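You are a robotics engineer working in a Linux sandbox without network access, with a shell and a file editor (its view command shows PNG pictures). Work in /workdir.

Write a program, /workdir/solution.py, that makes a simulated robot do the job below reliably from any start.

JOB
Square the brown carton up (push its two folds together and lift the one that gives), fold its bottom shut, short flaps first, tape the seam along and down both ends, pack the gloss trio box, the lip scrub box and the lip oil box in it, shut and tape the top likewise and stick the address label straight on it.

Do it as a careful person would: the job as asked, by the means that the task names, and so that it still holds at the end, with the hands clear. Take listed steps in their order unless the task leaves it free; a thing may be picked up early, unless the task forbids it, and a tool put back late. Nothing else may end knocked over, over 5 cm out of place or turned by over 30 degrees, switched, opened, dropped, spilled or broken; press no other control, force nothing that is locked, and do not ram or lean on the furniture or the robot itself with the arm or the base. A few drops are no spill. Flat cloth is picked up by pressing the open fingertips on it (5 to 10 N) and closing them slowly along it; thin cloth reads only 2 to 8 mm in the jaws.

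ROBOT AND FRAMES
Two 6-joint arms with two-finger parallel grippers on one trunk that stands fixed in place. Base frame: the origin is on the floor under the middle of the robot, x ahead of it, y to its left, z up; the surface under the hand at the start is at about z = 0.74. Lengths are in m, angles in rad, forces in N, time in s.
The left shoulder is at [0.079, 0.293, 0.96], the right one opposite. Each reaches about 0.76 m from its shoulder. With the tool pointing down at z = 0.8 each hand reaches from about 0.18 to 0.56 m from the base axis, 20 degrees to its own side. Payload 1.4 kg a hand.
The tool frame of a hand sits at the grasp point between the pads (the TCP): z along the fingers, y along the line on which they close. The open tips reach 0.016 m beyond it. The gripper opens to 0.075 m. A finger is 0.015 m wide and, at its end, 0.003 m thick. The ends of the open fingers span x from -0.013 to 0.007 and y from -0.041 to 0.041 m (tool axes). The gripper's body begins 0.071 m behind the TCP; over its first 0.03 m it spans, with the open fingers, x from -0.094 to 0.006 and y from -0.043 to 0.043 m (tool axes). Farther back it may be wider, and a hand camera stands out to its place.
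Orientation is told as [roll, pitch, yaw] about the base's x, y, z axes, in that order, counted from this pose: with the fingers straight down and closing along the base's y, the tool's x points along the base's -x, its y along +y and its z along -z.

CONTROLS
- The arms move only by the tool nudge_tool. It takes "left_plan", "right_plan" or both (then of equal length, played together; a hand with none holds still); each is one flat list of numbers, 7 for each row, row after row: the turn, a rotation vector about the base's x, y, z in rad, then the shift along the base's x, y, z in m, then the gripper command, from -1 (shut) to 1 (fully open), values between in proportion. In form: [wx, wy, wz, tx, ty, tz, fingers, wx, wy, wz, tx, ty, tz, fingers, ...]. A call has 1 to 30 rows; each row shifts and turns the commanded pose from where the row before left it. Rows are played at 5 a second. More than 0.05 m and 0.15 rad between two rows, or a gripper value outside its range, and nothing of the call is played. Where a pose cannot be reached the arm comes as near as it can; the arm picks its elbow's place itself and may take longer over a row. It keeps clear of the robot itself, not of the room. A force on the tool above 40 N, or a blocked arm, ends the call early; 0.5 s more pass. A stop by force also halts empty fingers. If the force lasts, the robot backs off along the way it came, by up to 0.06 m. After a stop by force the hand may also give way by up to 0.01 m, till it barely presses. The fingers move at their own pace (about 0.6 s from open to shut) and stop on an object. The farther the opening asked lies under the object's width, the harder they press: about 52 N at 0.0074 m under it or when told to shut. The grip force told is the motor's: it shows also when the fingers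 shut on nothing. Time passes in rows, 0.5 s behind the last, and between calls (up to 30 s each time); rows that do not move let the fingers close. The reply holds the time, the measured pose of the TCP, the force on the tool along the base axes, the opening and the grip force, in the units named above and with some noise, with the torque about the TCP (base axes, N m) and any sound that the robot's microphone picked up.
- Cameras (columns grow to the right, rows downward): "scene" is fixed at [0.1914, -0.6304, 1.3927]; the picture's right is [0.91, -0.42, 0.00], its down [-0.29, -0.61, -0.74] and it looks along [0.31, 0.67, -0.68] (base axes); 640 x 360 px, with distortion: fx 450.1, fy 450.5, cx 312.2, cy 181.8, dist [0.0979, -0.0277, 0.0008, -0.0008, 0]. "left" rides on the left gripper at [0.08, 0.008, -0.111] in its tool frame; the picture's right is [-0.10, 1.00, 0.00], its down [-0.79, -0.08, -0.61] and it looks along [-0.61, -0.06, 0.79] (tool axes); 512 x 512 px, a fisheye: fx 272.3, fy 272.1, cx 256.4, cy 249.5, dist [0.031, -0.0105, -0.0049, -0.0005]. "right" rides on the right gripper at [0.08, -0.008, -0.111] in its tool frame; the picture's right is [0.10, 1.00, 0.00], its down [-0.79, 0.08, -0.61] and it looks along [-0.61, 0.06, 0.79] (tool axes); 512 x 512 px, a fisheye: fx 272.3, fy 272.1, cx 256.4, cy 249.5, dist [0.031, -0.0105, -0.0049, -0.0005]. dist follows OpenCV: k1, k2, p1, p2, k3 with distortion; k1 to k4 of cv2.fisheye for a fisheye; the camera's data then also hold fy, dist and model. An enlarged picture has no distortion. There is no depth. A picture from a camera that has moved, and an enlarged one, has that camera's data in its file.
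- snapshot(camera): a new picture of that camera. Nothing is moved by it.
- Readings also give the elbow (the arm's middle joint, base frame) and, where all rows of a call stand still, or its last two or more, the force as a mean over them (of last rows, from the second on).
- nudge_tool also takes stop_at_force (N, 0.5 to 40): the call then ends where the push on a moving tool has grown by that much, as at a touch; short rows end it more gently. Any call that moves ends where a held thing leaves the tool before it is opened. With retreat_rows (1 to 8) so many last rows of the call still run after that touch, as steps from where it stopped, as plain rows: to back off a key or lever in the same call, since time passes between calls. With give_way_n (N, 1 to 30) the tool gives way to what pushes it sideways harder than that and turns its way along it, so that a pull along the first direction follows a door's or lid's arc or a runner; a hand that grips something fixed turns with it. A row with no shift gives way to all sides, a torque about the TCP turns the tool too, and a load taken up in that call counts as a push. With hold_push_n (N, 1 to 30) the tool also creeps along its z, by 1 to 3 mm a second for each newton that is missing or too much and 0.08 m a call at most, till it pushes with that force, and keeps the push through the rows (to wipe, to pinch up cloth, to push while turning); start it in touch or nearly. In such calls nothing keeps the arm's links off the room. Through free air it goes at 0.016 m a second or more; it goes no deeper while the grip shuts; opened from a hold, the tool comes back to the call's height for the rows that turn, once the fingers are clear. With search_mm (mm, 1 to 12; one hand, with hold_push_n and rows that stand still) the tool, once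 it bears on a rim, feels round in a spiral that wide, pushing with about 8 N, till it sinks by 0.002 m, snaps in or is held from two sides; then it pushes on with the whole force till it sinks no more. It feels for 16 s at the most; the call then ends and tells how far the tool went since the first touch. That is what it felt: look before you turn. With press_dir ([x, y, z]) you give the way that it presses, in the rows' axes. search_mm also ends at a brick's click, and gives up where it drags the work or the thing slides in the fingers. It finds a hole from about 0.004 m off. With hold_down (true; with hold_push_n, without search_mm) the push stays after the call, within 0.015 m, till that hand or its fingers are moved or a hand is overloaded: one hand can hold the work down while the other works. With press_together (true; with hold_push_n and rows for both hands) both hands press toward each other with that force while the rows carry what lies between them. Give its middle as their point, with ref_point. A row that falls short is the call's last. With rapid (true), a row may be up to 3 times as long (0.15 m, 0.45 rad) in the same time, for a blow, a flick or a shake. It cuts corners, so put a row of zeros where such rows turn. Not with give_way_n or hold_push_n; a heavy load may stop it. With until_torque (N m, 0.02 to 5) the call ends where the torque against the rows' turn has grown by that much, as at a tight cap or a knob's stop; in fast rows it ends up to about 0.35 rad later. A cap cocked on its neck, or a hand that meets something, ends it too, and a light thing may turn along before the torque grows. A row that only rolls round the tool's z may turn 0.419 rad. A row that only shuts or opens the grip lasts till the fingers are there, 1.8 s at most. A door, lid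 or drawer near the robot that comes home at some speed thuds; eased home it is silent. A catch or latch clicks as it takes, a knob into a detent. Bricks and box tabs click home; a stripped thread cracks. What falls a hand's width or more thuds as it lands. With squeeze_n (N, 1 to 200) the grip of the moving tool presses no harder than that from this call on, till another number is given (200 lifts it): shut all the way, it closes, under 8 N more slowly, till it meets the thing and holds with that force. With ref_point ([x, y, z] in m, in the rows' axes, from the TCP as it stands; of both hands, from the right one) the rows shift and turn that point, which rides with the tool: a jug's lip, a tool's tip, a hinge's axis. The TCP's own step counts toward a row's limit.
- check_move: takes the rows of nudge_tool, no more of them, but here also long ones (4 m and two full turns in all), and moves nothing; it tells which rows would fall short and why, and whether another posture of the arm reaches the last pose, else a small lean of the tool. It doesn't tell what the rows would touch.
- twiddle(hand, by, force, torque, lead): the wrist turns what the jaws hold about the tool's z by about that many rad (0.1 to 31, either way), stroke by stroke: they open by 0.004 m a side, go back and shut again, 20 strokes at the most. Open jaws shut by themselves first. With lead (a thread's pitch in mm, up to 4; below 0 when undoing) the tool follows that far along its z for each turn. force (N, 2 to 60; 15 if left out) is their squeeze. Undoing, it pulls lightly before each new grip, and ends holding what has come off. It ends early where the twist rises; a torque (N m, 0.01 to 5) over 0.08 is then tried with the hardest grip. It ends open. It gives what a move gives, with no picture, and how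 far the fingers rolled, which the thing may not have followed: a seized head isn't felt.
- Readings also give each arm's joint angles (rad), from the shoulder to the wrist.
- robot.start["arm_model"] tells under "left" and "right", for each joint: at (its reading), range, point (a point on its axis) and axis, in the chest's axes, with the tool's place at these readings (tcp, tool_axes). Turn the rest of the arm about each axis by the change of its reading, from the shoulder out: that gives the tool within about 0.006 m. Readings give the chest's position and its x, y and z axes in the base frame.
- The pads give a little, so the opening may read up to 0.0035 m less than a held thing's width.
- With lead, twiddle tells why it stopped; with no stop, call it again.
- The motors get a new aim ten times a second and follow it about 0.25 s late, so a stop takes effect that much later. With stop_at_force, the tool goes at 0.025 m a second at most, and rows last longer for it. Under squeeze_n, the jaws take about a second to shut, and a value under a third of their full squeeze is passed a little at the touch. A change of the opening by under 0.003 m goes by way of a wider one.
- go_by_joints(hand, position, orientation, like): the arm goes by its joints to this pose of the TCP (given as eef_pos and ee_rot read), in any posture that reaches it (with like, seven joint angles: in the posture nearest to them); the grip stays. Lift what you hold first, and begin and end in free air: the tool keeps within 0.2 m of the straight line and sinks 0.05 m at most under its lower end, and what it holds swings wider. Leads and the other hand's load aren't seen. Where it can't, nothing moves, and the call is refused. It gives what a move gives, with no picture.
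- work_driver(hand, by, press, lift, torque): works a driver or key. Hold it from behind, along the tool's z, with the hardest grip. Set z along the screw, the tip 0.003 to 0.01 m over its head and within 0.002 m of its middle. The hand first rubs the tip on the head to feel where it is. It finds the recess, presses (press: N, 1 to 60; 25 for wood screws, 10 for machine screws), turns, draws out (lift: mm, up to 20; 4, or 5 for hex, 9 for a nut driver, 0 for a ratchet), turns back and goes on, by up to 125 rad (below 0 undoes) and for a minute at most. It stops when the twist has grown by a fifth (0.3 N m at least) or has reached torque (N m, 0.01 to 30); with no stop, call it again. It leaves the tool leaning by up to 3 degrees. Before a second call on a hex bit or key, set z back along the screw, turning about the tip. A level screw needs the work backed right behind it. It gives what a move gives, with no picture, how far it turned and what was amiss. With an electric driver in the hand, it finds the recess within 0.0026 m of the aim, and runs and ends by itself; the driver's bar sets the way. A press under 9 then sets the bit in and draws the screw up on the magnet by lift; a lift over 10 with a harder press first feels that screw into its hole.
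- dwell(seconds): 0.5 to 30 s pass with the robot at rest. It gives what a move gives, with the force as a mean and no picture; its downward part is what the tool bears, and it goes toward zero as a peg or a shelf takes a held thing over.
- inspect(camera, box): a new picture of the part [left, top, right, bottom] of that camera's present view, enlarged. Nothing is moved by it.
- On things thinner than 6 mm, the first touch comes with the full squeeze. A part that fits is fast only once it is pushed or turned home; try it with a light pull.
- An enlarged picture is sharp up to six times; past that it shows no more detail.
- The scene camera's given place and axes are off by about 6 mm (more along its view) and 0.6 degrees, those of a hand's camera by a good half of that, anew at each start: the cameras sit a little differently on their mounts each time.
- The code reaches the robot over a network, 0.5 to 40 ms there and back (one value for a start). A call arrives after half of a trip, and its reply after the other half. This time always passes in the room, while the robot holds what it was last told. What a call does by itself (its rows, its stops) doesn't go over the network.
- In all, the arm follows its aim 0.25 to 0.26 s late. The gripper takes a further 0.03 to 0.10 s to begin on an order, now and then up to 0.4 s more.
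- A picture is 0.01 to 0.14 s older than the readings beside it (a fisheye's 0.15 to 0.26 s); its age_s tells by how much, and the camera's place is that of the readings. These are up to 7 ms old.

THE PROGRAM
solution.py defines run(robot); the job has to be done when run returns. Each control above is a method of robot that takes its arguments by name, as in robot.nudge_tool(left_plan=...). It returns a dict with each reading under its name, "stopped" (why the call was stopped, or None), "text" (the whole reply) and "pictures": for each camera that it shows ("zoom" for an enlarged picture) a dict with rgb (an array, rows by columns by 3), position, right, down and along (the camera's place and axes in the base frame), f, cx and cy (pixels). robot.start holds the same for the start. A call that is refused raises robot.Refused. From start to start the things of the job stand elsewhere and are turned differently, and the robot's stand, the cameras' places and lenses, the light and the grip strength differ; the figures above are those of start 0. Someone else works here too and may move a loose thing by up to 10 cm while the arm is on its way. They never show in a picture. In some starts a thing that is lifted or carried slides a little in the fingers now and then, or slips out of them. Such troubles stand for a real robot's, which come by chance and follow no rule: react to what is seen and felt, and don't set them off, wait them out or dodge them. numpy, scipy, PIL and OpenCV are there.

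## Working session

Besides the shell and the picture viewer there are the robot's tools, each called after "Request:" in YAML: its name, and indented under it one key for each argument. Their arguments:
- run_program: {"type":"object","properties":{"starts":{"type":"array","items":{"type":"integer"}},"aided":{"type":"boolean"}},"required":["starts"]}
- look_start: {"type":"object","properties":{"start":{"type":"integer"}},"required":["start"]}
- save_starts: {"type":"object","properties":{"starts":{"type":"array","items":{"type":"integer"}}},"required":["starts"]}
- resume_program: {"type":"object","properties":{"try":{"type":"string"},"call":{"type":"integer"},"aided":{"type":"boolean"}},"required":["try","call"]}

Start 0 reads:
time_s: 0.0
left_eef_pos: [0.3501, 0.1857, 0.9541]
left_ee_rot: [-0.002, -0.009, -0.009]
left_force: [0.3, 0.1, 0.3]
left_moment: [-0.01, -0.03, -0.02]
left_grip_width: 0.075
left_grasp_force: 0.0
left_joint angles: [0.332, 0.305, 0.0, 1.573, 1.255, 1.573, 0.323]
left_elbow: [0.1515, 0.2669, 1.2129]
right_eef_pos: [0.2712, -0.0503, 0.9543]
right_ee_rot: [-0.005, -0.021, 0.017]
right_force: [0.0, 0.5, -0.5]
right_moment: [-0.01, -0.01, -0.02]
right_grip_width: 0.0749
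right_grasp_force: 0.0
right_joint angles: [0.784, 0.318, 0.0, 1.553, 1.258, 1.588, 0.766]
right_elbow: [0.1347, -0.2252, 1.2137]
chest position: [-0.0001, -0.0001, 0.9599]
chest axes: [[1.0, 0.0004, 0.0], [-0.0004, 1.0, 0.0], [0.0, 0.0, 1.0]]
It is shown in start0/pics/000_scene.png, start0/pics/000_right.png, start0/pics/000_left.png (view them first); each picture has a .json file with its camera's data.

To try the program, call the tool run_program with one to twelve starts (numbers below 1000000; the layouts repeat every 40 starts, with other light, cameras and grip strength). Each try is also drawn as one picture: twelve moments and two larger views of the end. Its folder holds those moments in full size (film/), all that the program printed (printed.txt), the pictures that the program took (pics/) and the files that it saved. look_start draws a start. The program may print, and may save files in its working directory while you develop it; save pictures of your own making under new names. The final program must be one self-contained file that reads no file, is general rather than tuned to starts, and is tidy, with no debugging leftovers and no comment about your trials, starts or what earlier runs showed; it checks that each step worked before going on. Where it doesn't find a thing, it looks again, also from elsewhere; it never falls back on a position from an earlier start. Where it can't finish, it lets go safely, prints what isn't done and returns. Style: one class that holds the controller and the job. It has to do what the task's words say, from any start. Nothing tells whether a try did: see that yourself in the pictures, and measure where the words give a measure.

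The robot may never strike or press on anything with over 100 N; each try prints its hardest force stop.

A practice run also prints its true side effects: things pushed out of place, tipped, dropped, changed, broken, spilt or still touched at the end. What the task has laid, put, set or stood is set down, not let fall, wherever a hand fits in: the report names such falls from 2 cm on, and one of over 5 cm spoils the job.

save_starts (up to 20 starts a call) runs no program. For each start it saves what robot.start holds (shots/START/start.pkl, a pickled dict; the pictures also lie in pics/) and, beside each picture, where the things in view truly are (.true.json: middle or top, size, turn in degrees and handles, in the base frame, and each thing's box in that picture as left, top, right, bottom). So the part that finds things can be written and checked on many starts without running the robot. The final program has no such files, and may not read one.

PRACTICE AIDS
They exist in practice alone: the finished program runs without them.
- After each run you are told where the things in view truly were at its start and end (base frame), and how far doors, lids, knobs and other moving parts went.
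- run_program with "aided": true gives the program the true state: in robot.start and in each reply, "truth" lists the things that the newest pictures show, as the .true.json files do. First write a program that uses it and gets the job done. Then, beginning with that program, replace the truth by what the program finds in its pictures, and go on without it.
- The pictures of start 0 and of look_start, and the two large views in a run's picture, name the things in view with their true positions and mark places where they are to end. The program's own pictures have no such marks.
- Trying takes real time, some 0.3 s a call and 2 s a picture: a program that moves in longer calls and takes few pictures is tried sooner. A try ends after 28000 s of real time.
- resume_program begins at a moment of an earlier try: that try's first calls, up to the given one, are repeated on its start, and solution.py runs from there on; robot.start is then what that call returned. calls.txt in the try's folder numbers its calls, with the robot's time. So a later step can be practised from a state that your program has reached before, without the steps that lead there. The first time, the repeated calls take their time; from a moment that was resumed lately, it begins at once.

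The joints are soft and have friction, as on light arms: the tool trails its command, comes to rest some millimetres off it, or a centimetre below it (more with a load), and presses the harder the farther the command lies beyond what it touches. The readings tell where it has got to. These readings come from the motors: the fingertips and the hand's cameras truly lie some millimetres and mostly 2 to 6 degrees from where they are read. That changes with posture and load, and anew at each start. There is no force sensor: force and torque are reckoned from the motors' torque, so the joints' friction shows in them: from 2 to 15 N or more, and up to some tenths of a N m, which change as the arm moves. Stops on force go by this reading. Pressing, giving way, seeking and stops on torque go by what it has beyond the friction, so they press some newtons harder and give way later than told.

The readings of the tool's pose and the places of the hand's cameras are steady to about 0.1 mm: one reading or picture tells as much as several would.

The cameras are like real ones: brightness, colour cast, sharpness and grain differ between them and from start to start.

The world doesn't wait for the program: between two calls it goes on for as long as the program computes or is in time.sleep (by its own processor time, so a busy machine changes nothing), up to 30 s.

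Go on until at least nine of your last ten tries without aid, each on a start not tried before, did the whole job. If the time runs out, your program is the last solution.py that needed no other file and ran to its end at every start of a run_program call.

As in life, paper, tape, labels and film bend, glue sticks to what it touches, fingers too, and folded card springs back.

```bash
cd /workdir; ls -laR . | head -50; nproc; free -g; python3 -c "import numpy, scipy, cv2, PIL, sys; print(sys.version, numpy.__version__, scipy.__version__, cv2.__version__)"
```

```text
.:
total 16
drwxr-xr-x  4 agent agent 4096 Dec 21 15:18 .
drwxr-xr-x 22 root  root  4096 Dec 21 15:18 ..
drwxr-xr-x  2 agent agent 4096 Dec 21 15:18 pics
drwxr-xr-x  3 agent agent 4096 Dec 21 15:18 start0

./pics:
total 8
drwxr-xr-x 2 agent agent 4096 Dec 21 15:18 .
drwxr-xr-x 4 agent agent 4096 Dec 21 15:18 ..

./start0:
total 12
drwxr-xr-x 3 agent agent 4096 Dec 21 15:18 .
drwxr-xr-x 4 agent agent 4096 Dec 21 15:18 ..
drwxr-xr-x 2 agent agent 4096 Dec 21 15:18 pics

./start0/pics:
total 992
drwxr-xr-x 2 agent agent   4096 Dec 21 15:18 .
drwxr-xr-x 3 agent agent   4096 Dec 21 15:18 ..
-rw-r--r-- 1 agent agent    276 Jan  1  1970 000_left.json
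-rw-r--r-- 1 agent agent 318666 Jan  1  1970 000_left.png
-rw-r--r-- 1 agent agent    277 Jan  1  1970 000_right.json
-rw-r--r-- 1 agent agent 342136 Jan  1  1970 000_right.png
-rw-r--r-- 1 agent agent    277 Jan  1  1970 000_scene.json
-rw-r--r-- 1 agent agent 331396 Jan  1  1970 000_scene.png
2
               total        used        free      shared  buff/cache   available
Mem:               3           0           3           0           0           3
Swap:              0           0           0
3.13.15 (main, Aug  5 2026, 12:25:43) [GCC 15.3.0] 2.3.5 1.16.1 4.12.0
```

View /workdir/start0/pics/000_scene.png

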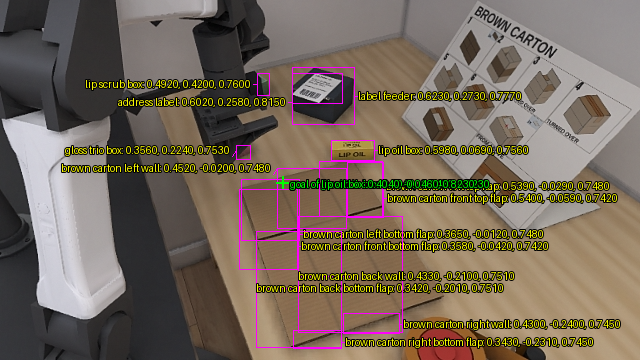

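View /workdir/start0/pics/000_right.png

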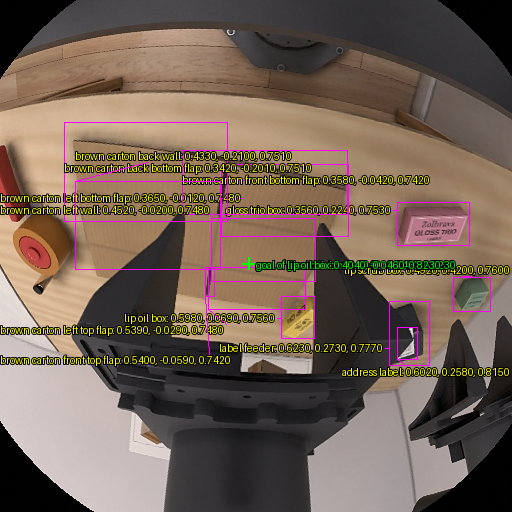

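View /workdir/start0/pics/000_left.png

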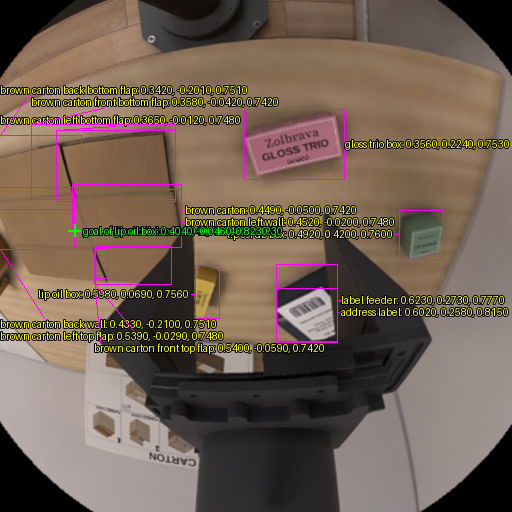

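Request:
save_starts:
  starts: [0,1,2,3,4,5,6,7,8,9,10,11,12,13,14,15,16,17,18,19]

```text
shots/0: start.pkl, pics/000_scene.true.json, pics/000_right.true.json, pics/000_left.true.json
shots/1: start.pkl, pics/000_scene.true.json, pics/000_right.true.json, pics/000_left.true.json
shots/2: start.pkl, pics/000_scene.true.json, pics/000_right.true.json, pics/000_left.true.json
shots/3: start.pkl, pics/000_scene.true.json, pics/000_right.true.json, pics/000_left.true.json
shots/4: start.pkl, pics/000_scene.true.json, pics/000_right.true.json, pics/000_left.true.json
shots/5: start.pkl, pics/000_scene.true.json, pics/000_right.true.json, pics/000_left.true.json
shots/6: start.pkl, pics/000_scene.true.json, pics/000_right.true.json, pics/000_left.true.json
shots/7: start.pkl, pics/000_scene.true.json, pics/000_right.true.json, pics/000_left.true.json
shots/8: start.pkl, pics/000_scene.true.json, pics/000_right.true.json, pics/000_left.true.json
shots/9: start.pkl, pics/000_scene.true.json, pics/000_right.true.json, pics/000_left.true.json
shots/10: start.pkl, pics/000_scene.true.json, pics/000_right.true.json, pics/000_left.true.json
shots/11: start.pkl, pics/000_scene.true.json, pics/000_right.true.json, pics/000_left.true.json
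shots/12: start.pkl, pics/000_scene.true.json, pics/000_right.true.json, pics/000_left.true.json
shots/13: start.pkl, pics/000_scene.true.json, pics/000_right.true.json, pics/000_left.true.json
shots/14: start.pkl, pics/000_scene.true.json, pics/000_right.true.json, pics/000_left.true.json
shots/15: start.pkl, pics/000_scene.true.json, pics/000_right.true.json, pics/000_left.true.json
shots/16: start.pkl, pics/000_scene.true.json, pics/000_right.true.json, pics/000_left.true.json
shots/17: start.pkl, pics/000_scene.true.json, pics/000_right.true.json, pics/000_left.true.json
shots/18: start.pkl, pics/000_scene.true.json, pics/000_right.true.json, pics/000_left.true.json
shots/19: start.pkl, pics/000_scene.true.json, pics/000_right.true.json, pics/000_left.true.json
```

```bash
cd /workdir; cat start0/pics/*.json; ls -R shots | head -40
```

```text
{"position": [0.2684, 0.1933, 1.0647], "right": [0.1067, 0.9943, -0.0004], "down": [0.7808, -0.0836, 0.6192], "along": [0.6156, -0.0663, -0.7853], "f": 272.3, "cx": 256.4, "cy": 249.5, "fy": 272.1, "dist": [0.031, -0.0105, -0.0049, -0.0005], "model": "fisheye", "age_s": 0.18}{"position": [0.1882, -0.0587, 1.0628], "right": [-0.1142, 0.9935, -0.0066], "down": [0.7725, 0.0929, 0.6282], "along": [0.6247, 0.0666, -0.7781], "f": 272.3, "cx": 256.4, "cy": 249.5, "fy": 272.1, "dist": [0.031, -0.0105, -0.0049, -0.0005], "model": "fisheye", "age_s": 0.223}{"position": [0.1914, -0.6304, 1.3927], "right": [0.9053, -0.4247, 0.0], "down": [-0.287, -0.6117, -0.7373], "along": [0.3131, 0.6674, -0.6756], "f": 450.1, "cx": 312.2, "cy": 181.8, "fy": 450.5, "dist": [0.0979, -0.0277, 0.0008, -0.0008, 0], "model": "radial", "age_s": 0.085}shots:
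0
1
10
11
12
13
14
15
16
17
18
19
2
3
4
5
6
7
8
9

shots/0:
pics
start.pkl

shots/0/pics:
000_left.json
000_left.png
000_left.true.json
000_right.json
000_right.png
000_right.true.json
000_scene.json
000_scene.png
000_scene.true.json

shots/1:
pics
start.pkl
```

```bash
cd /workdir; python3 -c "
import json
for c in ['scene','right','left']:
    d=json.load(open(f'shots/0/pics/000_{c}.true.json'))
    print(c, type(d))
    for t in (d if isinstance(d,list) else d.items()): print(t)
import pickle
s=pickle.load(open('shots/0/start.pkl','rb'))
for k,v in s.items():
    if k!='pictures': print(k, v)
print({k:(v if k!='rgb' else v.shape) for k,v in s['pictures']['scene'].items()})
"
```

```text
scene <class 'dict'>
('time_s', 0.0)
('things', [{'name': 'brown carton', 'centre': [0.449, -0.05, 0.742], 'size': [0.22, 0.101, 0.004], 'yaw': -96.0, 'tilt': 0, 'foot_top_z': [0.74, 0.743]}, {'name': 'gloss trio box', 'centre': [0.356, 0.224, 0.753], 'size': [0.105, 0.05, 0.026], 'yaw': 102.0, 'tilt': 0, 'foot_top_z': [0.74, 0.766], 'box': [236, 145, 250, 159]}, {'name': 'brown carton inside', 'top': [0.404, -0.046, 0.823], 'size': [0.208, 0.148], 'yaw': -96.0}, {'name': 'lip scrub box', 'centre': [0.492, 0.42, 0.76], 'size': [0.052, 0.052, 0.04], 'yaw': 102.0, 'tilt': 0, 'foot_top_z': [0.74, 0.78], 'box': [257, 73, 269, 95]}, {'name': 'lip oil box', 'centre': [0.598, 0.069, 0.756], 'size': [0.095, 0.032, 0.032], 'yaw': -23.0, 'tilt': 0, 'foot_top_z': [0.74, 0.772], 'box': [331, 140, 374, 160]}, {'name': 'address label', 'centre': [0.602, 0.258, 0.815], 'size': [0.076, 0.114, 0.0], 'yaw': -55.0, 'tilt': 0, 'foot_top_z': [0.814, 0.816], 'box': [292, 73, 342, 103]}, {'name': 'brown carton left bottom flap', 'centre': [0.365, -0.012, 0.748], 'handles': [[0.33, -0.034, 0.749]], 'moves':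 'turns', 'axis': [-0.1, -0.99, 0.03], 'pivot': [0.405, -0.016, 0.748], 'now': 0.0, 'shut_open': [90.0, 0.0], 'box': [241, 179, 299, 240]}, {'name': 'brown carton front bottom flap', 'centre': [0.358, -0.042, 0.742], 'handles': [[0.329, -0.003, 0.742]], 'moves': 'turns', 'axis': [0.1, 1.0, 0.0], 'pivot': [0.398, -0.046, 0.742], 'now': 0.0, 'shut_open': [90.0, 0.0], 'box': [239, 189, 297, 269]}, {'name': 'brown carton back bottom flap', 'centre': [0.342, -0.201, 0.751], 'handles': [[0.307, -0.233, 0.751]], 'moves': 'turns', 'axis': [-0.1, -1.0, 0.0], 'pivot': [0.383, -0.205, 0.751], 'now': 0.0, 'shut_open': [90.0, 0.0], 'box': [256, 231, 341, 347]}, {'name': 'brown carton left wall', 'centre': [0.452, -0.02, 0.748], 'moves': 'turns', 'axis': [-1.0, 0.1, 0.0], 'pivot': [0.444, -0.1, 0.749], 'now': 2.0, 'shut_open': [90.0, 0.0], 'box': [277, 168, 346, 228]}, {'name': 'brown carton right bottom flap', 'centre': [0.343, -0.231, 0.745], 'handles': [[0.314, -0.202, 0.744]], 'moves': 'turns', 'axis': [0.1, 0.99, -0.03], 'pivot': [0.384, -0.235, 0.745], 'now': -0.0, 'shut_open': [90.0, 0.0], 'box': [293, 330, 341, 348]}, {'name': 'brown carton back wall', 'centre': [0.433, -0.21, 0.751], 'moves': 'turns', 'axis': [-1.0, 0.1, 0.0], 'pivot': [0.423, -0.319, 0.749], 'now': 178.0, 'shut_open': [90.0, 0.0], 'box': [298, 216, 402, 332]}, {'name': 'brown carton right wall', 'centre': [0.43, -0.24, 0.745], 'moves': 'turns', 'axis': [-1.0, 0.1, 0.0], 'pivot': [0.438, -0.16, 0.743], 'now': 2.0, 'shut_open': [90.0, 0.0], 'box': [343, 313, 399, 333]}, {'name': 'brown carton left top flap', 'centre': [0.539, -0.029, 0.748], 'handles': [[0.571, -0.032, 0.748]], 'moves': 'turns', 'axis': [0.1, 0.99, -0.03], 'pivot': [0.498, -0.025, 0.748], 'now': 0.0, 'shut_open': [90.0, 0.0], 'box': [319, 161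, 382, 216]}, {'name': 'label feeder', 'centre': [0.623, 0.273, 0.777], 'size': [0.12, 0.118, 0.075], 'yaw': -55.0, 'tilt': 0, 'foot_top_z': [0.74, 0.815], 'box': [292, 67, 354, 124]}, {'name': 'brown carton front top flap', 'centre': [0.54, -0.059, 0.742], 'handles': [[0.572, -0.062, 0.742]], 'moves': 'turns', 'axis': [-0.1, -1.0, 0.0], 'pivot': [0.499, -0.055, 0.742], 'now': 0.0, 'shut_open': [90.0, 0.0], 'box': [347, 162, 383, 217]}])
right <class 'dict'>
('time_s', 0.0)
('things', [{'name': 'brown carton', 'centre': [0.449, -0.05, 0.742], 'size': [0.22, 0.101, 0.004], 'yaw': -96.0, 'tilt': 0, 'foot_top_z': [0.74, 0.743]}, {'name': 'gloss trio box', 'centre': [0.356, 0.224, 0.753], 'size': [0.105, 0.05, 0.026], 'yaw': 102.0, 'tilt': 0, 'foot_top_z': [0.74, 0.766], 'box': [397, 202, 469, 245]}, {'name': 'brown carton inside', 'top': [0.404, -0.046, 0.823], 'size': [0.208, 0.148], 'yaw': -96.0}, {'name': 'lip scrub box', 'centre': [0.492, 0.42, 0.76], 'size': [0.052, 0.052, 0.04], 'yaw': 102.0, 'tilt': 0, 'foot_top_z': [0.74, 0.78], 'box': [453, 277, 490, 311]}, {'name': 'lip oil box', 'centre': [0.598, 0.069, 0.756], 'size': [0.095, 0.032, 0.032], 'yaw': -23.0, 'tilt': 0, 'foot_top_z': [0.74, 0.772], 'box': [281, 296, 314, 338]}, {'name': 'address label', 'centre': [0.602, 0.258, 0.815], 'size': [0.076, 0.114, 0.0], 'yaw': -55.0, 'tilt': 0, 'foot_top_z': [0.814, 0.816], 'box': [397, 327, 417, 359]}, {'name': 'brown carton left bottom flap', 'centre': [0.365, -0.012, 0.748], 'handles': [[0.33, -0.034, 0.749]], 'moves': 'turns', 'axis': [-0.1, -0.99, 0.03], 'pivot': [0.405, -0.016, 0.748], 'now': 0.0, 'shut_open': [90.0, 0.0], 'box': [221, 164, 348, 236]}, {'name': 'brown carton front bottom flap', 'centre': [0.358, -0.042, 0.742], 'handles': [[0.329, -0.003, 0.742]], 'moves':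 'turns', 'axis': [0.1, 1.0, 0.0], 'pivot': [0.398, -0.046, 0.742], 'now': 0.0, 'shut_open': [90.0, 0.0], 'box': [182, 150, 347, 214]}, {'name': 'brown carton back bottom flap', 'centre': [0.342, -0.201, 0.751], 'handles': [[0.307, -0.233, 0.751]], 'moves': 'turns', 'axis': [-0.1, -1.0, 0.0], 'pivot': [0.383, -0.205, 0.751], 'now': 0.0, 'shut_open': [90.0, 0.0], 'box': [64, 122, 227, 221]}, {'name': 'brown carton left wall', 'centre': [0.452, -0.02, 0.748], 'moves': 'turns', 'axis': [-1.0, 0.1, 0.0], 'pivot': [0.444, -0.1, 0.749], 'now': 2.0, 'shut_open': [90.0, 0.0], 'box': [211, 218, 315, 281]}, {'name': 'brown carton right bottom flap', 'centre': [0.343, -0.231, 0.745], 'handles': [[0.314, -0.202, 0.744]], 'moves': 'turns', 'axis': [0.1, 0.99, -0.03], 'pivot': [0.384, -0.235, 0.745], 'now': -0.0, 'shut_open': [90.0, 0.0]}, {'name': 'brown carton back wall', 'centre': [0.433, -0.21, 0.751], 'moves': 'turns', 'axis': [-1.0, 0.1, 0.0], 'pivot': [0.423, -0.319, 0.749], 'now': 178.0, 'shut_open': [90.0, 0.0], 'box': [75, 181, 220, 269]}, {'name': 'brown carton right wall', 'centre': [0.43, -0.24, 0.745], 'moves': 'turns', 'axis': [-1.0, 0.1, 0.0], 'pivot': [0.438, -0.16, 0.743], 'now': 2.0, 'shut_open': [90.0, 0.0]}, {'name': 'brown carton left top flap', 'centre': [0.539, -0.029, 0.748], 'handles': [[0.571, -0.032, 0.748]], 'moves': 'turns', 'axis': [0.1, 0.99, -0.03], 'pivot': [0.498, -0.025, 0.748], 'now': 0.0, 'shut_open': [90.0, 0.0], 'box': [208, 267, 305, 309]}, {'name': 'label feeder', 'centre': [0.623, 0.273, 0.777], 'size': [0.12, 0.118, 0.075], 'yaw': -55.0, 'tilt': 0, 'foot_top_z': [0.74, 0.815], 'box': [389, 301, 429, 365]}, {'name': 'brown carton front top flap', 'centre': [0.54, -0.059, 0.742], 'handles': [[0.572, -0.062, 0.742]], 'moves': 'turns', 'axis': [-0.1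, -1.0, 0.0], 'pivot': [0.499, -0.055, 0.742], 'now': 0.0, 'shut_open': [90.0, 0.0], 'box': [205, 267, 214, 296]}])
left <class 'dict'>
('time_s', 0.0)
('things', [{'name': 'brown carton', 'centre': [0.449, -0.05, 0.742], 'size': [0.22, 0.101, 0.004], 'yaw': -96.0, 'tilt': 0, 'foot_top_z': [0.74, 0.743], 'box': [72, 184, 181, 231]}, {'name': 'gloss trio box', 'centre': [0.356, 0.224, 0.753], 'size': [0.105, 0.05, 0.026], 'yaw': 102.0, 'tilt': 0, 'foot_top_z': [0.74, 0.766], 'box': [244, 109, 344, 179]}, {'name': 'brown carton inside', 'top': [0.404, -0.046, 0.823], 'size': [0.208, 0.148], 'yaw': -96.0}, {'name': 'lip scrub box', 'centre': [0.492, 0.42, 0.76], 'size': [0.052, 0.052, 0.04], 'yaw': 102.0, 'tilt': 0, 'foot_top_z': [0.74, 0.78], 'box': [399, 210, 443, 259]}, {'name': 'lip oil box', 'centre': [0.598, 0.069, 0.756], 'size': [0.095, 0.032, 0.032], 'yaw': -23.0, 'tilt': 0, 'foot_top_z': [0.74, 0.772], 'box': [195, 265, 219, 318]}, {'name': 'address label', 'centre': [0.602, 0.258, 0.815], 'size': [0.076, 0.114, 0.0], 'yaw': -55.0, 'tilt': 0, 'foot_top_z': [0.814, 0.816], 'box': [276, 288, 337, 341]}, {'name': 'brown carton left bottom flap', 'centre': [0.365, -0.012, 0.748], 'handles': [[0.33, -0.034, 0.749]], 'moves': 'turns', 'axis': [-0.1, -0.99, 0.03], 'pivot': [0.405, -0.016, 0.748], 'now': 0.0, 'shut_open': [90.0, 0.0], 'box': [56, 130, 175, 201]}, {'name': 'brown carton front bottom flap', 'centre': [0.358, -0.042, 0.742], 'handles': [[0.329, -0.003, 0.742]], 'moves': 'turns', 'axis': [0.1, 1.0, 0.0], 'pivot': [0.398, -0.046, 0.742], 'now': 0.0, 'shut_open': [90.0, 0.0], 'box': [31, 124, 175, 199]}, {'name': 'brown carton back bottom flap', 'centre': [0.342, -0.201, 0.751], 'handles': [[0.307, -0.233, 0.751]], 'moves': 'turns', 'axis': [-0.1, -1.0, 0.0], 'pivot':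 [0.383, -0.205, 0.751], 'now': 0.0, 'shut_open': [90.0, 0.0], 'box': [-25, 135, 81, 209]}, {'name': 'brown carton left wall', 'centre': [0.452, -0.02, 0.748], 'moves': 'turns', 'axis': [-1.0, 0.1, 0.0], 'pivot': [0.444, -0.1, 0.749], 'now': 2.0, 'shut_open': [90.0, 0.0], 'box': [74, 189, 181, 247]}, {'name': 'brown carton right bottom flap', 'centre': [0.343, -0.231, 0.745], 'handles': [[0.314, -0.202, 0.744]], 'moves': 'turns', 'axis': [0.1, 0.99, -0.03], 'pivot': [0.384, -0.235, 0.745], 'now': -0.0, 'shut_open': [90.0, 0.0]}, {'name': 'brown carton back wall', 'centre': [0.433, -0.21, 0.751], 'moves': 'turns', 'axis': [-1.0, 0.1, 0.0], 'pivot': [0.423, -0.319, 0.749], 'now': 178.0, 'shut_open': [90.0, 0.0], 'box': [-9, 187, 97, 249]}, {'name': 'brown carton right wall', 'centre': [0.43, -0.24, 0.745], 'moves': 'turns', 'axis': [-1.0, 0.1, 0.0], 'pivot': [0.438, -0.16, 0.743], 'now': 2.0, 'shut_open': [90.0, 0.0]}, {'name': 'brown carton left top flap', 'centre': [0.539, -0.029, 0.748], 'handles': [[0.571, -0.032, 0.748]], 'moves': 'turns', 'axis': [0.1, 0.99, -0.03], 'pivot': [0.498, -0.025, 0.748], 'now': 0.0, 'shut_open': [90.0, 0.0], 'box': [95, 246, 171, 284]}, {'name': 'label feeder', 'centre': [0.623, 0.273, 0.777], 'size': [0.12, 0.118, 0.075], 'yaw': -55.0, 'tilt': 0, 'foot_top_z': [0.74, 0.815], 'box': [276, 264, 337, 342]}, {'name': 'brown carton front top flap', 'centre': [0.54, -0.059, 0.742], 'handles': [[0.572, -0.062, 0.742]], 'moves': 'turns', 'axis': [-0.1, -1.0, 0.0], 'pivot': [0.499, -0.055, 0.742], 'now': 0.0, 'shut_open': [90.0, 0.0], 'box': [94, 248, 107, 278]}])
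stopped None
text time_s: 0.0
left_eef_pos: [0.3501, 0.1857, 0.9541]
left_ee_rot: [-0.002, -0.009, -0.009]
left_force: [0.3, 0.1, 0.3]
left_moment: [-0.01, -0.03, -0.02]
left_grip_width: 0.075
left_grasp_force: 0.0
left_joint angles: [0.332, 0.305, 0.0, 1.573, 1.255, 1.573, 0.323]
left_elbow: [0.1515, 0.2669, 1.2129]
right_eef_pos: [0.2712, -0.0503, 0.9543]
right_ee_rot: [-0.005, -0.021, 0.017]
right_force: [0.0, 0.5, -0.5]
right_moment: [-0.01, -0.01, -0.02]
right_grip_width: 0.0749
right_grasp_force: 0.0
right_joint angles: [0.784, 0.318, 0.0, 1.553, 1.258, 1.588, 0.766]
right_elbow: [0.1347, -0.2252, 1.2137]
chest position: [-0.0001, -0.0001, 0.9599]
chest axes: [[1.0, 0.0004, 0.0], [-0.0004, 1.0, 0.0], [0.0, 0.0, 1.0]]
time_s 0.0
left_eef_pos [0.3501, 0.1857, 0.9541]
left_ee_rot [-0.002, -0.009, -0.009]
left_force [0.3, 0.1, 0.3]
left_moment [-0.01, -0.03, -0.02]
left_grip_width 0.075
left_grasp_force 0.0
left_joint angles [0.332, 0.305, 0.0, 1.573, 1.255, 1.573, 0.323]
left_elbow [0.1515, 0.2669, 1.2129]
right_eef_pos [0.2712, -0.0503, 0.9543]
right_ee_rot [-0.005, -0.021, 0.017]
right_force [0.0, 0.5, -0.5]
right_moment [-0.01, -0.01, -0.02]
right_grip_width 0.0749
right_grasp_force 0.0
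right_joint angles [0.784, 0.318, 0.0, 1.553, 1.258, 1.588, 0.766]
right_elbow [0.1347, -0.2252, 1.2137]
chest position [-0.0001, -0.0001, 0.9599]
chest axes [[1.0, 0.0004, 0.0], [-0.0004, 1.0, 0.0], [0.0, 0.0, 1.0]]
arm_model {'left': {'at': [0.33161, 0.30543, 0.0, 1.57219, 1.25507, 1.57219, 0.32236], 'range': [[-2.58309, 3.01942], [-1.53589, 2.05949], [0.0, 0.0], [0.03491, 3.05433], [-1.53589, 1.53589], [0.03491, 3.10669], [-2.05949, 2.05949]], 'point': [[0.06, 0.3, -0.0409], [0.0789, 0.2935, 0.0], [0.0789, 0.2935, 0.0], [0.154, 0.2676, 0.2518], [0.3919, 0.1857, 0.235], [0.4299, 0.1727, 0.1613], [0.3929, 0.1855, 0.1257]], 'axis': [[0.0, 0.0, -1.0], [0.3255, 0.9455, 0.0], [0.0, 0.0, 0.0], [0.3255, 0.9455, 0.0], [0.3255, 0.9455, 0.0], [0.9455, -0.3255, 0.009], [-0.009, 0.0016, 1.0]], 'slides': [False, False, False, False, False, False, False], 'tcp': [0.3501, 0.1857, -0.0057], 'tool_axes': [[-0.9999, 0.0091, -0.009], [0.0091, 1.0, -0.0015], [0.009, -0.0016, -1.0]]}, 'right': {'at': [0.78418, 0.31817, 0.0, 1.55369, 1.25768, 1.58877, 0.7669], 'range': [[-2.58309, 3.01942], [-1.53589, 2.05949], [0.0, 0.0], [0.03491, 3.05433], [-1.53589, 1.53589], [0.03491, 3.10669], [-2.05949, 2.05949]], 'point': [[0.06, -0.3, -0.0409], [0.0741, -0.2859, 0.0], [0.0741, -0.2859, 0.0], [0.1326, -0.2275, 0.2507], [0.3109, -0.0497, 0.2354], [0.3395, -0.0212, 0.1619], [0.3123, -0.0493, 0.1261]], 'axis': [[0.0, 0.0, 1.0], [-0.7062, 0.708, 0.0], [0.0, 0.0, 0.0], [-0.7062, 0.708, 0.0], [-0.7062, 0.708, 0.0], [-0.708, -0.7062, -0.012], [0.0212, -0.0043, -0.9998]], 'slides': [False, False, False, False, False, False, False], 'tcp': [0.2711, -0.0506, -0.0058], 'tool_axes': [[-0.9996, -0.0172, -0.0212], [-0.0171, 0.9998, -0.0046], [0.0212, -0.0043, -0.9998]]}}
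{'position': array([ 0.1914, -0.6304,  1.3927]), 'right': array([ 0.9053, -0.4247,  0.    ]), 'down': array([-0.287 , -0.6117, -0.7373]), 'along': array([ 0.3131,  0.6674, -0.6756]), 'f': 450.1, 'cx': 312.2, 'cy': 181.8, 'fy': 450.5, 'dist': array([ 0.0979, -0.0277,  0.0008, -0.0008,  0.    ]), 'model': 'radial', 'age_s': 0.085, 'rgb': (360, 640, 3)}
```

Request:
save_starts:
  starts: [20,21,22,23,24,25,26,27,28,29,30,31,32,33,34,35,36,37,38,39]

```text
shots/20: start.pkl, pics/000_scene.true.json, pics/000_right.true.json, pics/000_left.true.json
shots/21: start.pkl, pics/000_scene.true.json, pics/000_right.true.json, pics/000_left.true.json
shots/22: start.pkl, pics/000_scene.true.json, pics/000_right.true.json, pics/000_left.true.json
shots/23: start.pkl, pics/000_scene.true.json, pics/000_right.true.json, pics/000_left.true.json
shots/24: start.pkl, pics/000_scene.true.json, pics/000_right.true.json, pics/000_left.true.json
shots/25: start.pkl, pics/000_scene.true.json, pics/000_right.true.json, pics/000_left.true.json
shots/26: start.pkl, pics/000_scene.true.json, pics/000_right.true.json, pics/000_left.true.json
shots/27: start.pkl, pics/000_scene.true.json, pics/000_right.true.json, pics/000_left.true.json
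shots/28: start.pkl, pics/000_scene.true.json, pics/000_right.true.json, pics/000_left.true.json
shots/29: start.pkl, pics/000_scene.true.json, pics/000_right.true.json, pics/000_left.true.json
shots/30: start.pkl, pics/000_scene.true.json, pics/000_right.true.json, pics/000_left.true.json
shots/31: start.pkl, pics/000_scene.true.json, pics/000_right.true.json, pics/000_left.true.json
shots/32: start.pkl, pics/000_scene.true.json, pics/000_right.true.json, pics/000_left.true.json
shots/33: start.pkl, pics/000_scene.true.json, pics/000_right.true.json, pics/000_left.true.json
shots/34: start.pkl, pics/000_scene.true.json, pics/000_right.true.json, pics/000_left.true.json
shots/35: start.pkl, pics/000_scene.true.json, pics/000_right.true.json, pics/000_left.true.json
shots/36: start.pkl, pics/000_scene.true.json, pics/000_right.true.json, pics/000_left.true.json
shots/37: start.pkl, pics/000_scene.true.json, pics/000_right.true.json, pics/000_left.true.json
shots/38: start.pkl, pics/000_scene.true.json, pics/000_right.true.json, pics/000_left.true.json
shots/39: start.pkl, pics/000_scene.true.json, pics/000_right.true.json, pics/000_left.true.json
```

```bash
cd /workdir; mkdir -p v; python3 -c "
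import cv2, numpy as np
for k in range(0,40,12):
    ims=[cv2.imread(f'shots/{i}/pics/000_scene.png') for i in range(k,min(k+12,40))]
    for i,im in enumerate(ims): cv2.putText(im,str(k+i),(5,25),0,0.8,(0,255,0),2)
    while len(ims)%3: ims.append(ims[0]*0)
    cv2.imwrite(f'v/scenes{k}.png',np.vstack([np.hstack(ims[j:j+3]) for j in range(0,len(ims),3)]))
"
python3 -c "
import json
for s in range(40):
    T={}
    for c in ['scene','right','left']:
        for t in json.load(open(f'shots/{s}/pics/000_{c}.true.json'))['things']: T[t['name']]=t
    print(s, ' | '.join(f\"{n[:12]} {T[n].get('centre',T[n].get('top'))} {T[n].get('size')} {T[n].get('yaw')}\" for n in sorted(T) if 'flap' not in n and 'wall' not in n and n!='address label'))
"
```

```text
0 brown carton [0.449, -0.05, 0.742] [0.22, 0.101, 0.004] -96.0 | brown carton [0.404, -0.046, 0.823] [0.208, 0.148] -96.0 | gloss trio b [0.356, 0.224, 0.753] [0.105, 0.05, 0.026] 102.0 | label feeder [0.623, 0.273, 0.777] [0.12, 0.118, 0.075] -55.0 | lip oil box [0.598, 0.069, 0.756] [0.095, 0.032, 0.032] -23.0 | lip scrub bo [0.492, 0.42, 0.76] [0.052, 0.052, 0.04] 102.0
1 brown carton [0.484, -0.186, 0.742] [0.22, 0.101, 0.004] -53.0 | brown carton [0.448, -0.213, 0.823] [0.208, 0.148] -53.0 | gloss trio b [0.476, 0.091, 0.753] [0.105, 0.05, 0.026] -19.0 | label feeder [0.664, 0.092, 0.777] [0.12, 0.118, 0.075] -99.0 | lip oil box [0.536, 0.359, 0.756] [0.095, 0.032, 0.032] -99.0 | lip scrub bo [0.491, 0.247, 0.76] [0.052, 0.052, 0.04] -56.0
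2 brown carton [0.423, -0.163, 0.823] [0.208, 0.148] -111.0 | gloss trio b [0.502, 0.077, 0.753] [0.105, 0.05, 0.026] -14.0 | label feeder [0.565, 0.224, 0.777] [0.12, 0.118, 0.075] -78.0 | lip oil box [0.38, 0.081, 0.756] [0.095, 0.032, 0.032] -100.0 | lip scrub bo [0.272, 0.04, 0.76] [0.052, 0.052, 0.04] -80.0
3 brown carton [0.43, -0.187, 0.742] [0.22, 0.101, 0.004] -63.0 | brown carton [0.391, -0.207, 0.823] [0.208, 0.148] -63.0 | gloss trio b [0.305, 0.0, 0.753] [0.105, 0.05, 0.026] 30.0 | label feeder [0.512, 0.097, 0.777] [0.12, 0.118, 0.075] -94.0 | lip oil box [0.195, 0.151, 0.756] [0.095, 0.032, 0.032] -105.0 | lip scrub bo [0.507, 0.222, 0.76] [0.052, 0.052, 0.04] 118.0
4 brown carton [0.47, -0.093, 0.742] [0.22, 0.101, 0.004] -60.0 | brown carton [0.432, -0.115, 0.823] [0.208, 0.148] -60.0 | gloss trio b [0.403, 0.26, 0.753] [0.105, 0.05, 0.026] 95.0 | lip oil box [0.62, 0.084, 0.756] [0.095, 0.032, 0.032] -116.0 | lip scrub bo [0.525, 0.157, 0.76] [0.052, 0.052, 0.04] 168.0
5 brown carton [0.413, -0.134, 0.823] [0.208, 0.148] -98.0 | gloss trio b [0.425, 0.046, 0.753] [0.105, 0.05, 0.026] -35.0 | lip oil box [0.445, 0.183, 0.756] [0.095, 0.032, 0.032] 49.0 | lip scrub bo [0.273, 0.024, 0.76] [0.052, 0.052, 0.04] 167.0 | red tape gun [0.43, -0.481, 0.769] [0.307, 0.125, 0.058] 5.0
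6 brown carton [0.402, -0.25, 0.742] [0.22, 0.101, 0.004] -152.0 | brown carton [0.381, -0.211, 0.823] [0.208, 0.148] -152.0 | gloss trio b [0.494, -0.018, 0.753] [0.105, 0.05, 0.026] -98.0 | label feeder [0.635, -0.149, 0.777] [0.12, 0.118, 0.075] -131.0 | lip oil box [0.682, 0.016, 0.756] [0.095, 0.032, 0.032] -44.0 | lip scrub bo [0.534, 0.155, 0.76] [0.052, 0.052, 0.04] -117.0
7 brown carton [0.437, -0.112, 0.742] [0.22, 0.101, 0.004] -62.0 | brown carton [0.398, -0.133, 0.823] [0.208, 0.148] -62.0 | gloss trio b [0.34, 0.234, 0.753] [0.105, 0.05, 0.026] -166.0 | label feeder [0.616, 0.168, 0.777] [0.12, 0.118, 0.075] -86.0 | lip oil box [0.479, 0.126, 0.756] [0.095, 0.032, 0.032] 138.0 | lip scrub bo [0.363, 0.123, 0.76] [0.052, 0.052, 0.04] 21.0
8 brown carton [0.407, -0.22, 0.742] [0.22, 0.101, 0.004] -119.0 | brown carton [0.369, -0.198, 0.823] [0.208, 0.148] -119.0 | gloss trio b [0.462, 0.333, 0.753] [0.105, 0.05, 0.026] -105.0 | label feeder [0.568, 0.131, 0.777] [0.12, 0.118, 0.075] -79.0 | lip oil box [0.261, 0.144, 0.756] [0.095, 0.032, 0.032] 90.0 | lip scrub bo [0.434, 0.039, 0.76] [0.052, 0.052, 0.04] -53.0
9 brown carton [0.405, -0.193, 0.742] [0.22, 0.101, 0.004] -106.0 | brown carton [0.362, -0.181, 0.823] [0.208, 0.148] -106.0 | carton leafl [0.554, -0.551, 0.873] [0.42, 0.193, 0.265] -134.0 | gloss trio b [0.393, 0.04, 0.753] [0.105, 0.05, 0.026] -165.0 | label feeder [0.648, -0.136, 0.777] [0.12, 0.118, 0.075] -135.0 | lip oil box [0.542, 0.107, 0.756] [0.095, 0.032, 0.032] -148.0 | lip scrub bo [0.708, 0.058, 0.76] [0.052, 0.052, 0.04] -84.0
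10 brown carton [0.389, -0.069, 0.742] [0.22, 0.101, 0.004] -89.0 | brown carton [0.345, -0.07, 0.823] [0.208, 0.148] -89.0 | gloss trio b [0.301, 0.168, 0.753] [0.105, 0.05, 0.026] -110.0 | lip oil box [0.407, 0.194, 0.756] [0.095, 0.032, 0.032] -104.0 | lip scrub bo [0.567, 0.395, 0.76] [0.052, 0.052, 0.04] 128.0
11 brown carton [0.431, -0.224, 0.823] [0.208, 0.148] -119.0 | gloss trio b [0.366, -0.014, 0.753] [0.105, 0.05, 0.026] -43.0 | lip oil box [0.551, 0.024, 0.756] [0.095, 0.032, 0.032] 43.0 | lip scrub bo [0.389, 0.259, 0.76] [0.052, 0.052, 0.04] 33.0
12 brown carton [0.426, -0.106, 0.823] [0.208, 0.148] -125.0 | gloss trio b [0.253, -0.016, 0.753] [0.105, 0.05, 0.026] -151.0 | label feeder [0.563, 0.08, 0.777] [0.12, 0.118, 0.075] -78.0 | lip oil box [0.533, 0.29, 0.756] [0.095, 0.032, 0.032] 59.0 | lip scrub bo [0.378, 0.294, 0.76] [0.052, 0.052, 0.04] 49.0
13 brown carton [0.342, -0.084, 0.742] [0.22, 0.101, 0.004] -121.0 | brown carton [0.303, -0.061, 0.823] [0.208, 0.148] -121.0 | gloss trio b [0.215, 0.161, 0.753] [0.105, 0.05, 0.026] 165.0 | label feeder [0.513, 0.156, 0.777] [0.12, 0.118, 0.075] -117.0 | lip oil box [0.311, 0.344, 0.756] [0.095, 0.032, 0.032] 140.0 | lip scrub bo [0.456, 0.367, 0.76] [0.052, 0.052, 0.04] -174.0
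14 brown carton [0.484, -0.18, 0.823] [0.208, 0.148] -121.0 | gloss trio b [0.375, 0.044, 0.753] [0.105, 0.05, 0.026] 27.0 | lip oil box [0.364, 0.238, 0.756] [0.095, 0.032, 0.032] -40.0 | lip scrub bo [0.483, 0.262, 0.76] [0.052, 0.052, 0.04] 103.0
15 brown carton [0.325, -0.1, 0.742] [0.22, 0.101, 0.004] -110.0 | brown carton [0.283, -0.085, 0.823] [0.208, 0.148] -110.0 | gloss trio b [0.364, 0.097, 0.753] [0.105, 0.05, 0.026] 31.0 | label feeder [0.51, 0.145, 0.777] [0.12, 0.118, 0.075] -96.0 | lip oil box [0.268, 0.234, 0.756] [0.095, 0.032, 0.032] -141.0 | lip scrub bo [0.436, 0.309, 0.76] [0.052, 0.052, 0.04] -126.0
16 brown carton [0.507, -0.119, 0.823] [0.208, 0.148] -114.0 | gloss trio b [0.435, 0.261, 0.753] [0.105, 0.05, 0.026] 22.0 | label feeder [0.716, 0.116, 0.777] [0.12, 0.118, 0.075] -106.0 | lip oil box [0.696, 0.362, 0.756] [0.095, 0.032, 0.032] -158.0 | lip scrub bo [0.511, 0.168, 0.76] [0.052, 0.052, 0.04] -63.0
17 brown carton [0.489, -0.166, 0.823] [0.208, 0.148] -109.0 | gloss trio b [0.454, 0.128, 0.753] [0.105, 0.05, 0.026] -91.0 | lip oil box [0.463, 0.256, 0.756] [0.095, 0.032, 0.032] -45.0 | lip scrub bo [0.618, 0.225, 0.76] [0.052, 0.052, 0.04] -46.0
18 brown carton [0.489, -0.156, 0.742] [0.22, 0.101, 0.004] -79.0 | brown carton [0.445, -0.165, 0.823] [0.208, 0.148] -79.0 | gloss trio b [0.366, 0.065, 0.753] [0.105, 0.05, 0.026] 1.0 | label feeder [0.66, 0.146, 0.777] [0.12, 0.118, 0.075] -78.0 | lip oil box [0.61, 0.286, 0.756] [0.095, 0.032, 0.032] -161.0 | lip scrub bo [0.351, 0.159, 0.76] [0.052, 0.052, 0.04] 87.0
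19 brown carton [0.415, -0.136, 0.742] [0.22, 0.101, 0.004] -84.0 | brown carton [0.371, -0.14, 0.823] [0.208, 0.148] -84.0 | gloss trio b [0.317, 0.209, 0.753] [0.105, 0.05, 0.026] 23.0 | label feeder [0.612, 0.091, 0.777] [0.12, 0.118, 0.075] -91.0 | lip oil box [0.592, 0.201, 0.756] [0.095, 0.032, 0.032] 9.0 | lip scrub bo [0.55, 0.323, 0.76] [0.052, 0.052, 0.04] 13.0
20 brown carton [0.41, -0.14, 0.742] [0.22, 0.101, 0.004] -65.0 | brown carton [0.37, -0.159, 0.823] [0.208, 0.148] -65.0 | gloss trio b [0.302, 0.124, 0.753] [0.105, 0.05, 0.026] -69.0 | label feeder [0.604, 0.18, 0.777] [0.12, 0.118, 0.075] -73.0 | lip oil box [0.414, 0.069, 0.756] [0.095, 0.032, 0.032] -133.0 | lip scrub bo [0.426, 0.282, 0.76] [0.052, 0.052, 0.04] 23.0
21 brown carton [0.488, -0.13, 0.823] [0.208, 0.148] -126.0 | gloss trio b [0.665, 0.297, 0.753] [0.105, 0.05, 0.026] 100.0 | lip oil box [0.41, 0.12, 0.756] [0.095, 0.032, 0.032] -134.0 | lip scrub bo [0.364, -0.062, 0.76] [0.052, 0.052, 0.04] 128.0
22 brown carton [0.47, -0.034, 0.742] [0.22, 0.101, 0.004] -103.0 | brown carton [0.426, -0.024, 0.823] [0.208, 0.148] -103.0 | gloss trio b [0.311, 0.195, 0.753] [0.105, 0.05, 0.026] 74.0 | label feeder [0.669, 0.221, 0.777] [0.12, 0.118, 0.075] -94.0 | lip oil box [0.478, 0.195, 0.756] [0.095, 0.032, 0.032] -178.0 | lip scrub bo [0.453, 0.29, 0.76] [0.052, 0.052, 0.04] 32.0
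23 brown carton [0.419, -0.168, 0.823] [0.208, 0.148] -90.0 | gloss trio b [0.315, 0.1, 0.753] [0.105, 0.05, 0.026] -172.0 | lip oil box [0.48, 0.055, 0.756] [0.095, 0.032, 0.032] -54.0 | lip scrub bo [0.461, 0.299, 0.76] [0.052, 0.052, 0.04] 115.0
24 brown carton [0.461, -0.186, 0.742] [0.22, 0.101, 0.004] -95.0 | brown carton [0.416, -0.182, 0.823] [0.208, 0.148] -95.0 | gloss trio b [0.417, 0.133, 0.753] [0.105, 0.05, 0.026] 166.0 | lip oil box [0.584, 0.048, 0.756] [0.095, 0.032, 0.032] -178.0 | lip scrub bo [0.488, 0.332, 0.76] [0.052, 0.052, 0.04] 48.0
25 brown carton [0.515, -0.149, 0.823] [0.208, 0.148] -109.0 | gloss trio b [0.346, 0.186, 0.753] [0.105, 0.05, 0.026] -108.0 | label feeder [0.661, 0.204, 0.777] [0.12, 0.118, 0.075] -99.0 | lip oil box [0.493, 0.09, 0.756] [0.095, 0.032, 0.032] -104.0 | lip scrub bo [0.508, 0.306, 0.76] [0.052, 0.052, 0.04] -149.0
26 brown carton [0.428, -0.116, 0.742] [0.22, 0.101, 0.004] -101.0 | brown carton [0.384, -0.107, 0.823] [0.208, 0.148] -101.0 | gloss trio b [0.338, 0.254, 0.753] [0.105, 0.05, 0.026] 96.0 | label feeder [0.604, 0.156, 0.777] [0.12, 0.118, 0.075] -103.0 | lip oil box [0.317, 0.119, 0.756] [0.095, 0.032, 0.032] 109.0 | lip scrub bo [0.483, 0.357, 0.76] [0.052, 0.052, 0.04] -58.0
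27 brown carton [0.436, -0.228, 0.742] [0.22, 0.101, 0.004] -83.0 | brown carton [0.391, -0.234, 0.823] [0.208, 0.148] -83.0 | gloss trio b [0.429, 0.263, 0.753] [0.105, 0.05, 0.026] -59.0 | lip oil box [0.364, -0.014, 0.756] [0.095, 0.032, 0.032] 24.0 | lip scrub bo [0.452, 0.108, 0.76] [0.052, 0.052, 0.04] 165.0
28 brown carton [0.442, -0.151, 0.823] [0.208, 0.148] -78.0 | gloss trio b [0.347, 0.011, 0.753] [0.105, 0.05, 0.026] -84.0 | label feeder [0.615, 0.124, 0.777] [0.12, 0.118, 0.075] -105.0 | lip oil box [0.376, 0.152, 0.756] [0.095, 0.032, 0.032] 118.0 | lip scrub bo [0.488, 0.105, 0.76] [0.052, 0.052, 0.04] -94.0
29 brown carton [0.518, -0.14, 0.742] [0.22, 0.101, 0.004] -93.0 | brown carton [0.474, -0.137, 0.823] [0.208, 0.148] -93.0 | gloss trio b [0.344, 0.13, 0.753] [0.105, 0.05, 0.026] -101.0 | label feeder [0.56, 0.219, 0.777] [0.12, 0.118, 0.075] -85.0 | lip oil box [0.34, 0.336, 0.756] [0.095, 0.032, 0.032] 109.0 | lip scrub bo [0.457, 0.387, 0.76] [0.052, 0.052, 0.04] 86.0
30 brown carton [0.418, -0.188, 0.742] [0.22, 0.101, 0.004] -62.0 | brown carton [0.379, -0.209, 0.823] [0.208, 0.148] -62.0 | gloss trio b [0.414, 0.02, 0.753] [0.105, 0.05, 0.026] -67.0 | lip oil box [0.533, 0.224, 0.756] [0.095, 0.032, 0.032] -94.0 | lip scrub bo [0.445, 0.242, 0.76] [0.052, 0.052, 0.04] 128.0
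31 brown carton [0.409, -0.167, 0.742] [0.22, 0.101, 0.004] -83.0 | brown carton [0.365, -0.173, 0.823] [0.208, 0.148] -83.0 | gloss trio b [0.48, 0.262, 0.753] [0.105, 0.05, 0.026] 107.0 | lip oil box [0.302, 0.109, 0.756] [0.095, 0.032, 0.032] 90.0 | lip scrub bo [0.401, 0.046, 0.76] [0.052, 0.052, 0.04] 87.0
32 brown carton [0.426, -0.178, 0.742] [0.22, 0.101, 0.004] -88.0 | brown carton [0.381, -0.18, 0.823] [0.208, 0.148] -88.0 | gloss trio b [0.364, 0.21, 0.753] [0.105, 0.05, 0.026] -72.0 | label feeder [0.617, 0.141, 0.777] [0.12, 0.118, 0.075] -108.0 | lip oil box [0.49, 0.013, 0.756] [0.095, 0.032, 0.032] -89.0 | lip scrub bo [0.316, 0.036, 0.76] [0.052, 0.052, 0.04] 121.0
33 brown carton [0.492, -0.172, 0.823] [0.208, 0.148] -69.0 | gloss trio b [0.424, 0.049, 0.753] [0.105, 0.05, 0.026] 123.0 | label feeder [0.67, 0.182, 0.777] [0.12, 0.118, 0.075] -90.0 | lip oil box [0.485, 0.178, 0.756] [0.095, 0.032, 0.032] -77.0 | lip scrub bo [0.362, 0.174, 0.76] [0.052, 0.052, 0.04] -118.0
34 brown carton [0.445, -0.053, 0.742] [0.22, 0.101, 0.004] -90.0 | brown carton [0.401, -0.053, 0.823] [0.208, 0.148] -90.0 | gloss trio b [0.377, 0.187, 0.753] [0.105, 0.05, 0.026] 161.0 | label feeder [0.604, 0.212, 0.777] [0.12, 0.118, 0.075] -90.0 | lip oil box [0.588, 0.35, 0.756] [0.095, 0.032, 0.032] -52.0 | lip scrub bo [0.642, 0.059, 0.76] [0.052, 0.052, 0.04] 134.0
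35 brown carton [0.444, -0.184, 0.742] [0.22, 0.101, 0.004] -115.0 | brown carton [0.403, -0.166, 0.823] [0.208, 0.148] -115.0 | gloss trio b [0.401, 0.042, 0.753] [0.105, 0.05, 0.026] 85.0 | label feeder [0.619, 0.085, 0.777] [0.12, 0.118, 0.075] -91.0 | lip oil box [0.445, 0.146, 0.756] [0.095, 0.032, 0.032] -177.0 | lip scrub bo [0.594, 0.321, 0.76] [0.052, 0.052, 0.04] -100.0
36 brown carton [0.47, -0.12, 0.823] [0.208, 0.148] -116.0 | gloss trio b [0.444, 0.114, 0.753] [0.105, 0.05, 0.026] -12.0 | lip oil box [0.415, 0.23, 0.756] [0.095, 0.032, 0.032] 138.0 | lip scrub bo [0.354, -0.011, 0.76] [0.052, 0.052, 0.04] 179.0
37 brown carton [0.41, -0.119, 0.742] [0.22, 0.101, 0.004] -71.0 | brown carton [0.368, -0.134, 0.823] [0.208, 0.148] -71.0 | gloss trio b [0.383, 0.107, 0.753] [0.105, 0.05, 0.026] -13.0 | lip oil box [0.514, 0.117, 0.756] [0.095, 0.032, 0.032] 50.0 | lip scrub bo [0.565, 0.33, 0.76] [0.052, 0.052, 0.04] 49.0
38 brown carton [0.451, -0.13, 0.823] [0.208, 0.148] -118.0 | gloss trio b [0.447, 0.064, 0.753] [0.105, 0.05, 0.026] 6.0 | lip oil box [0.383, 0.218, 0.756] [0.095, 0.032, 0.032] 120.0 | lip scrub bo [0.318, 0.112, 0.76] [0.052, 0.052, 0.04] 83.0
39 brown carton [0.435, -0.163, 0.823] [0.208, 0.148] -99.0 | gloss trio b [0.338, 0.208, 0.753] [0.105, 0.05, 0.026] 30.0 | label feeder [0.612, 0.075, 0.777] [0.12, 0.118, 0.075] -119.0 | lip oil box [0.603, 0.21, 0.756] [0.095, 0.032, 0.032] -154.0 | lip scrub bo [0.288, -0.046, 0.76] [0.052, 0.052, 0.04] -68.0
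```

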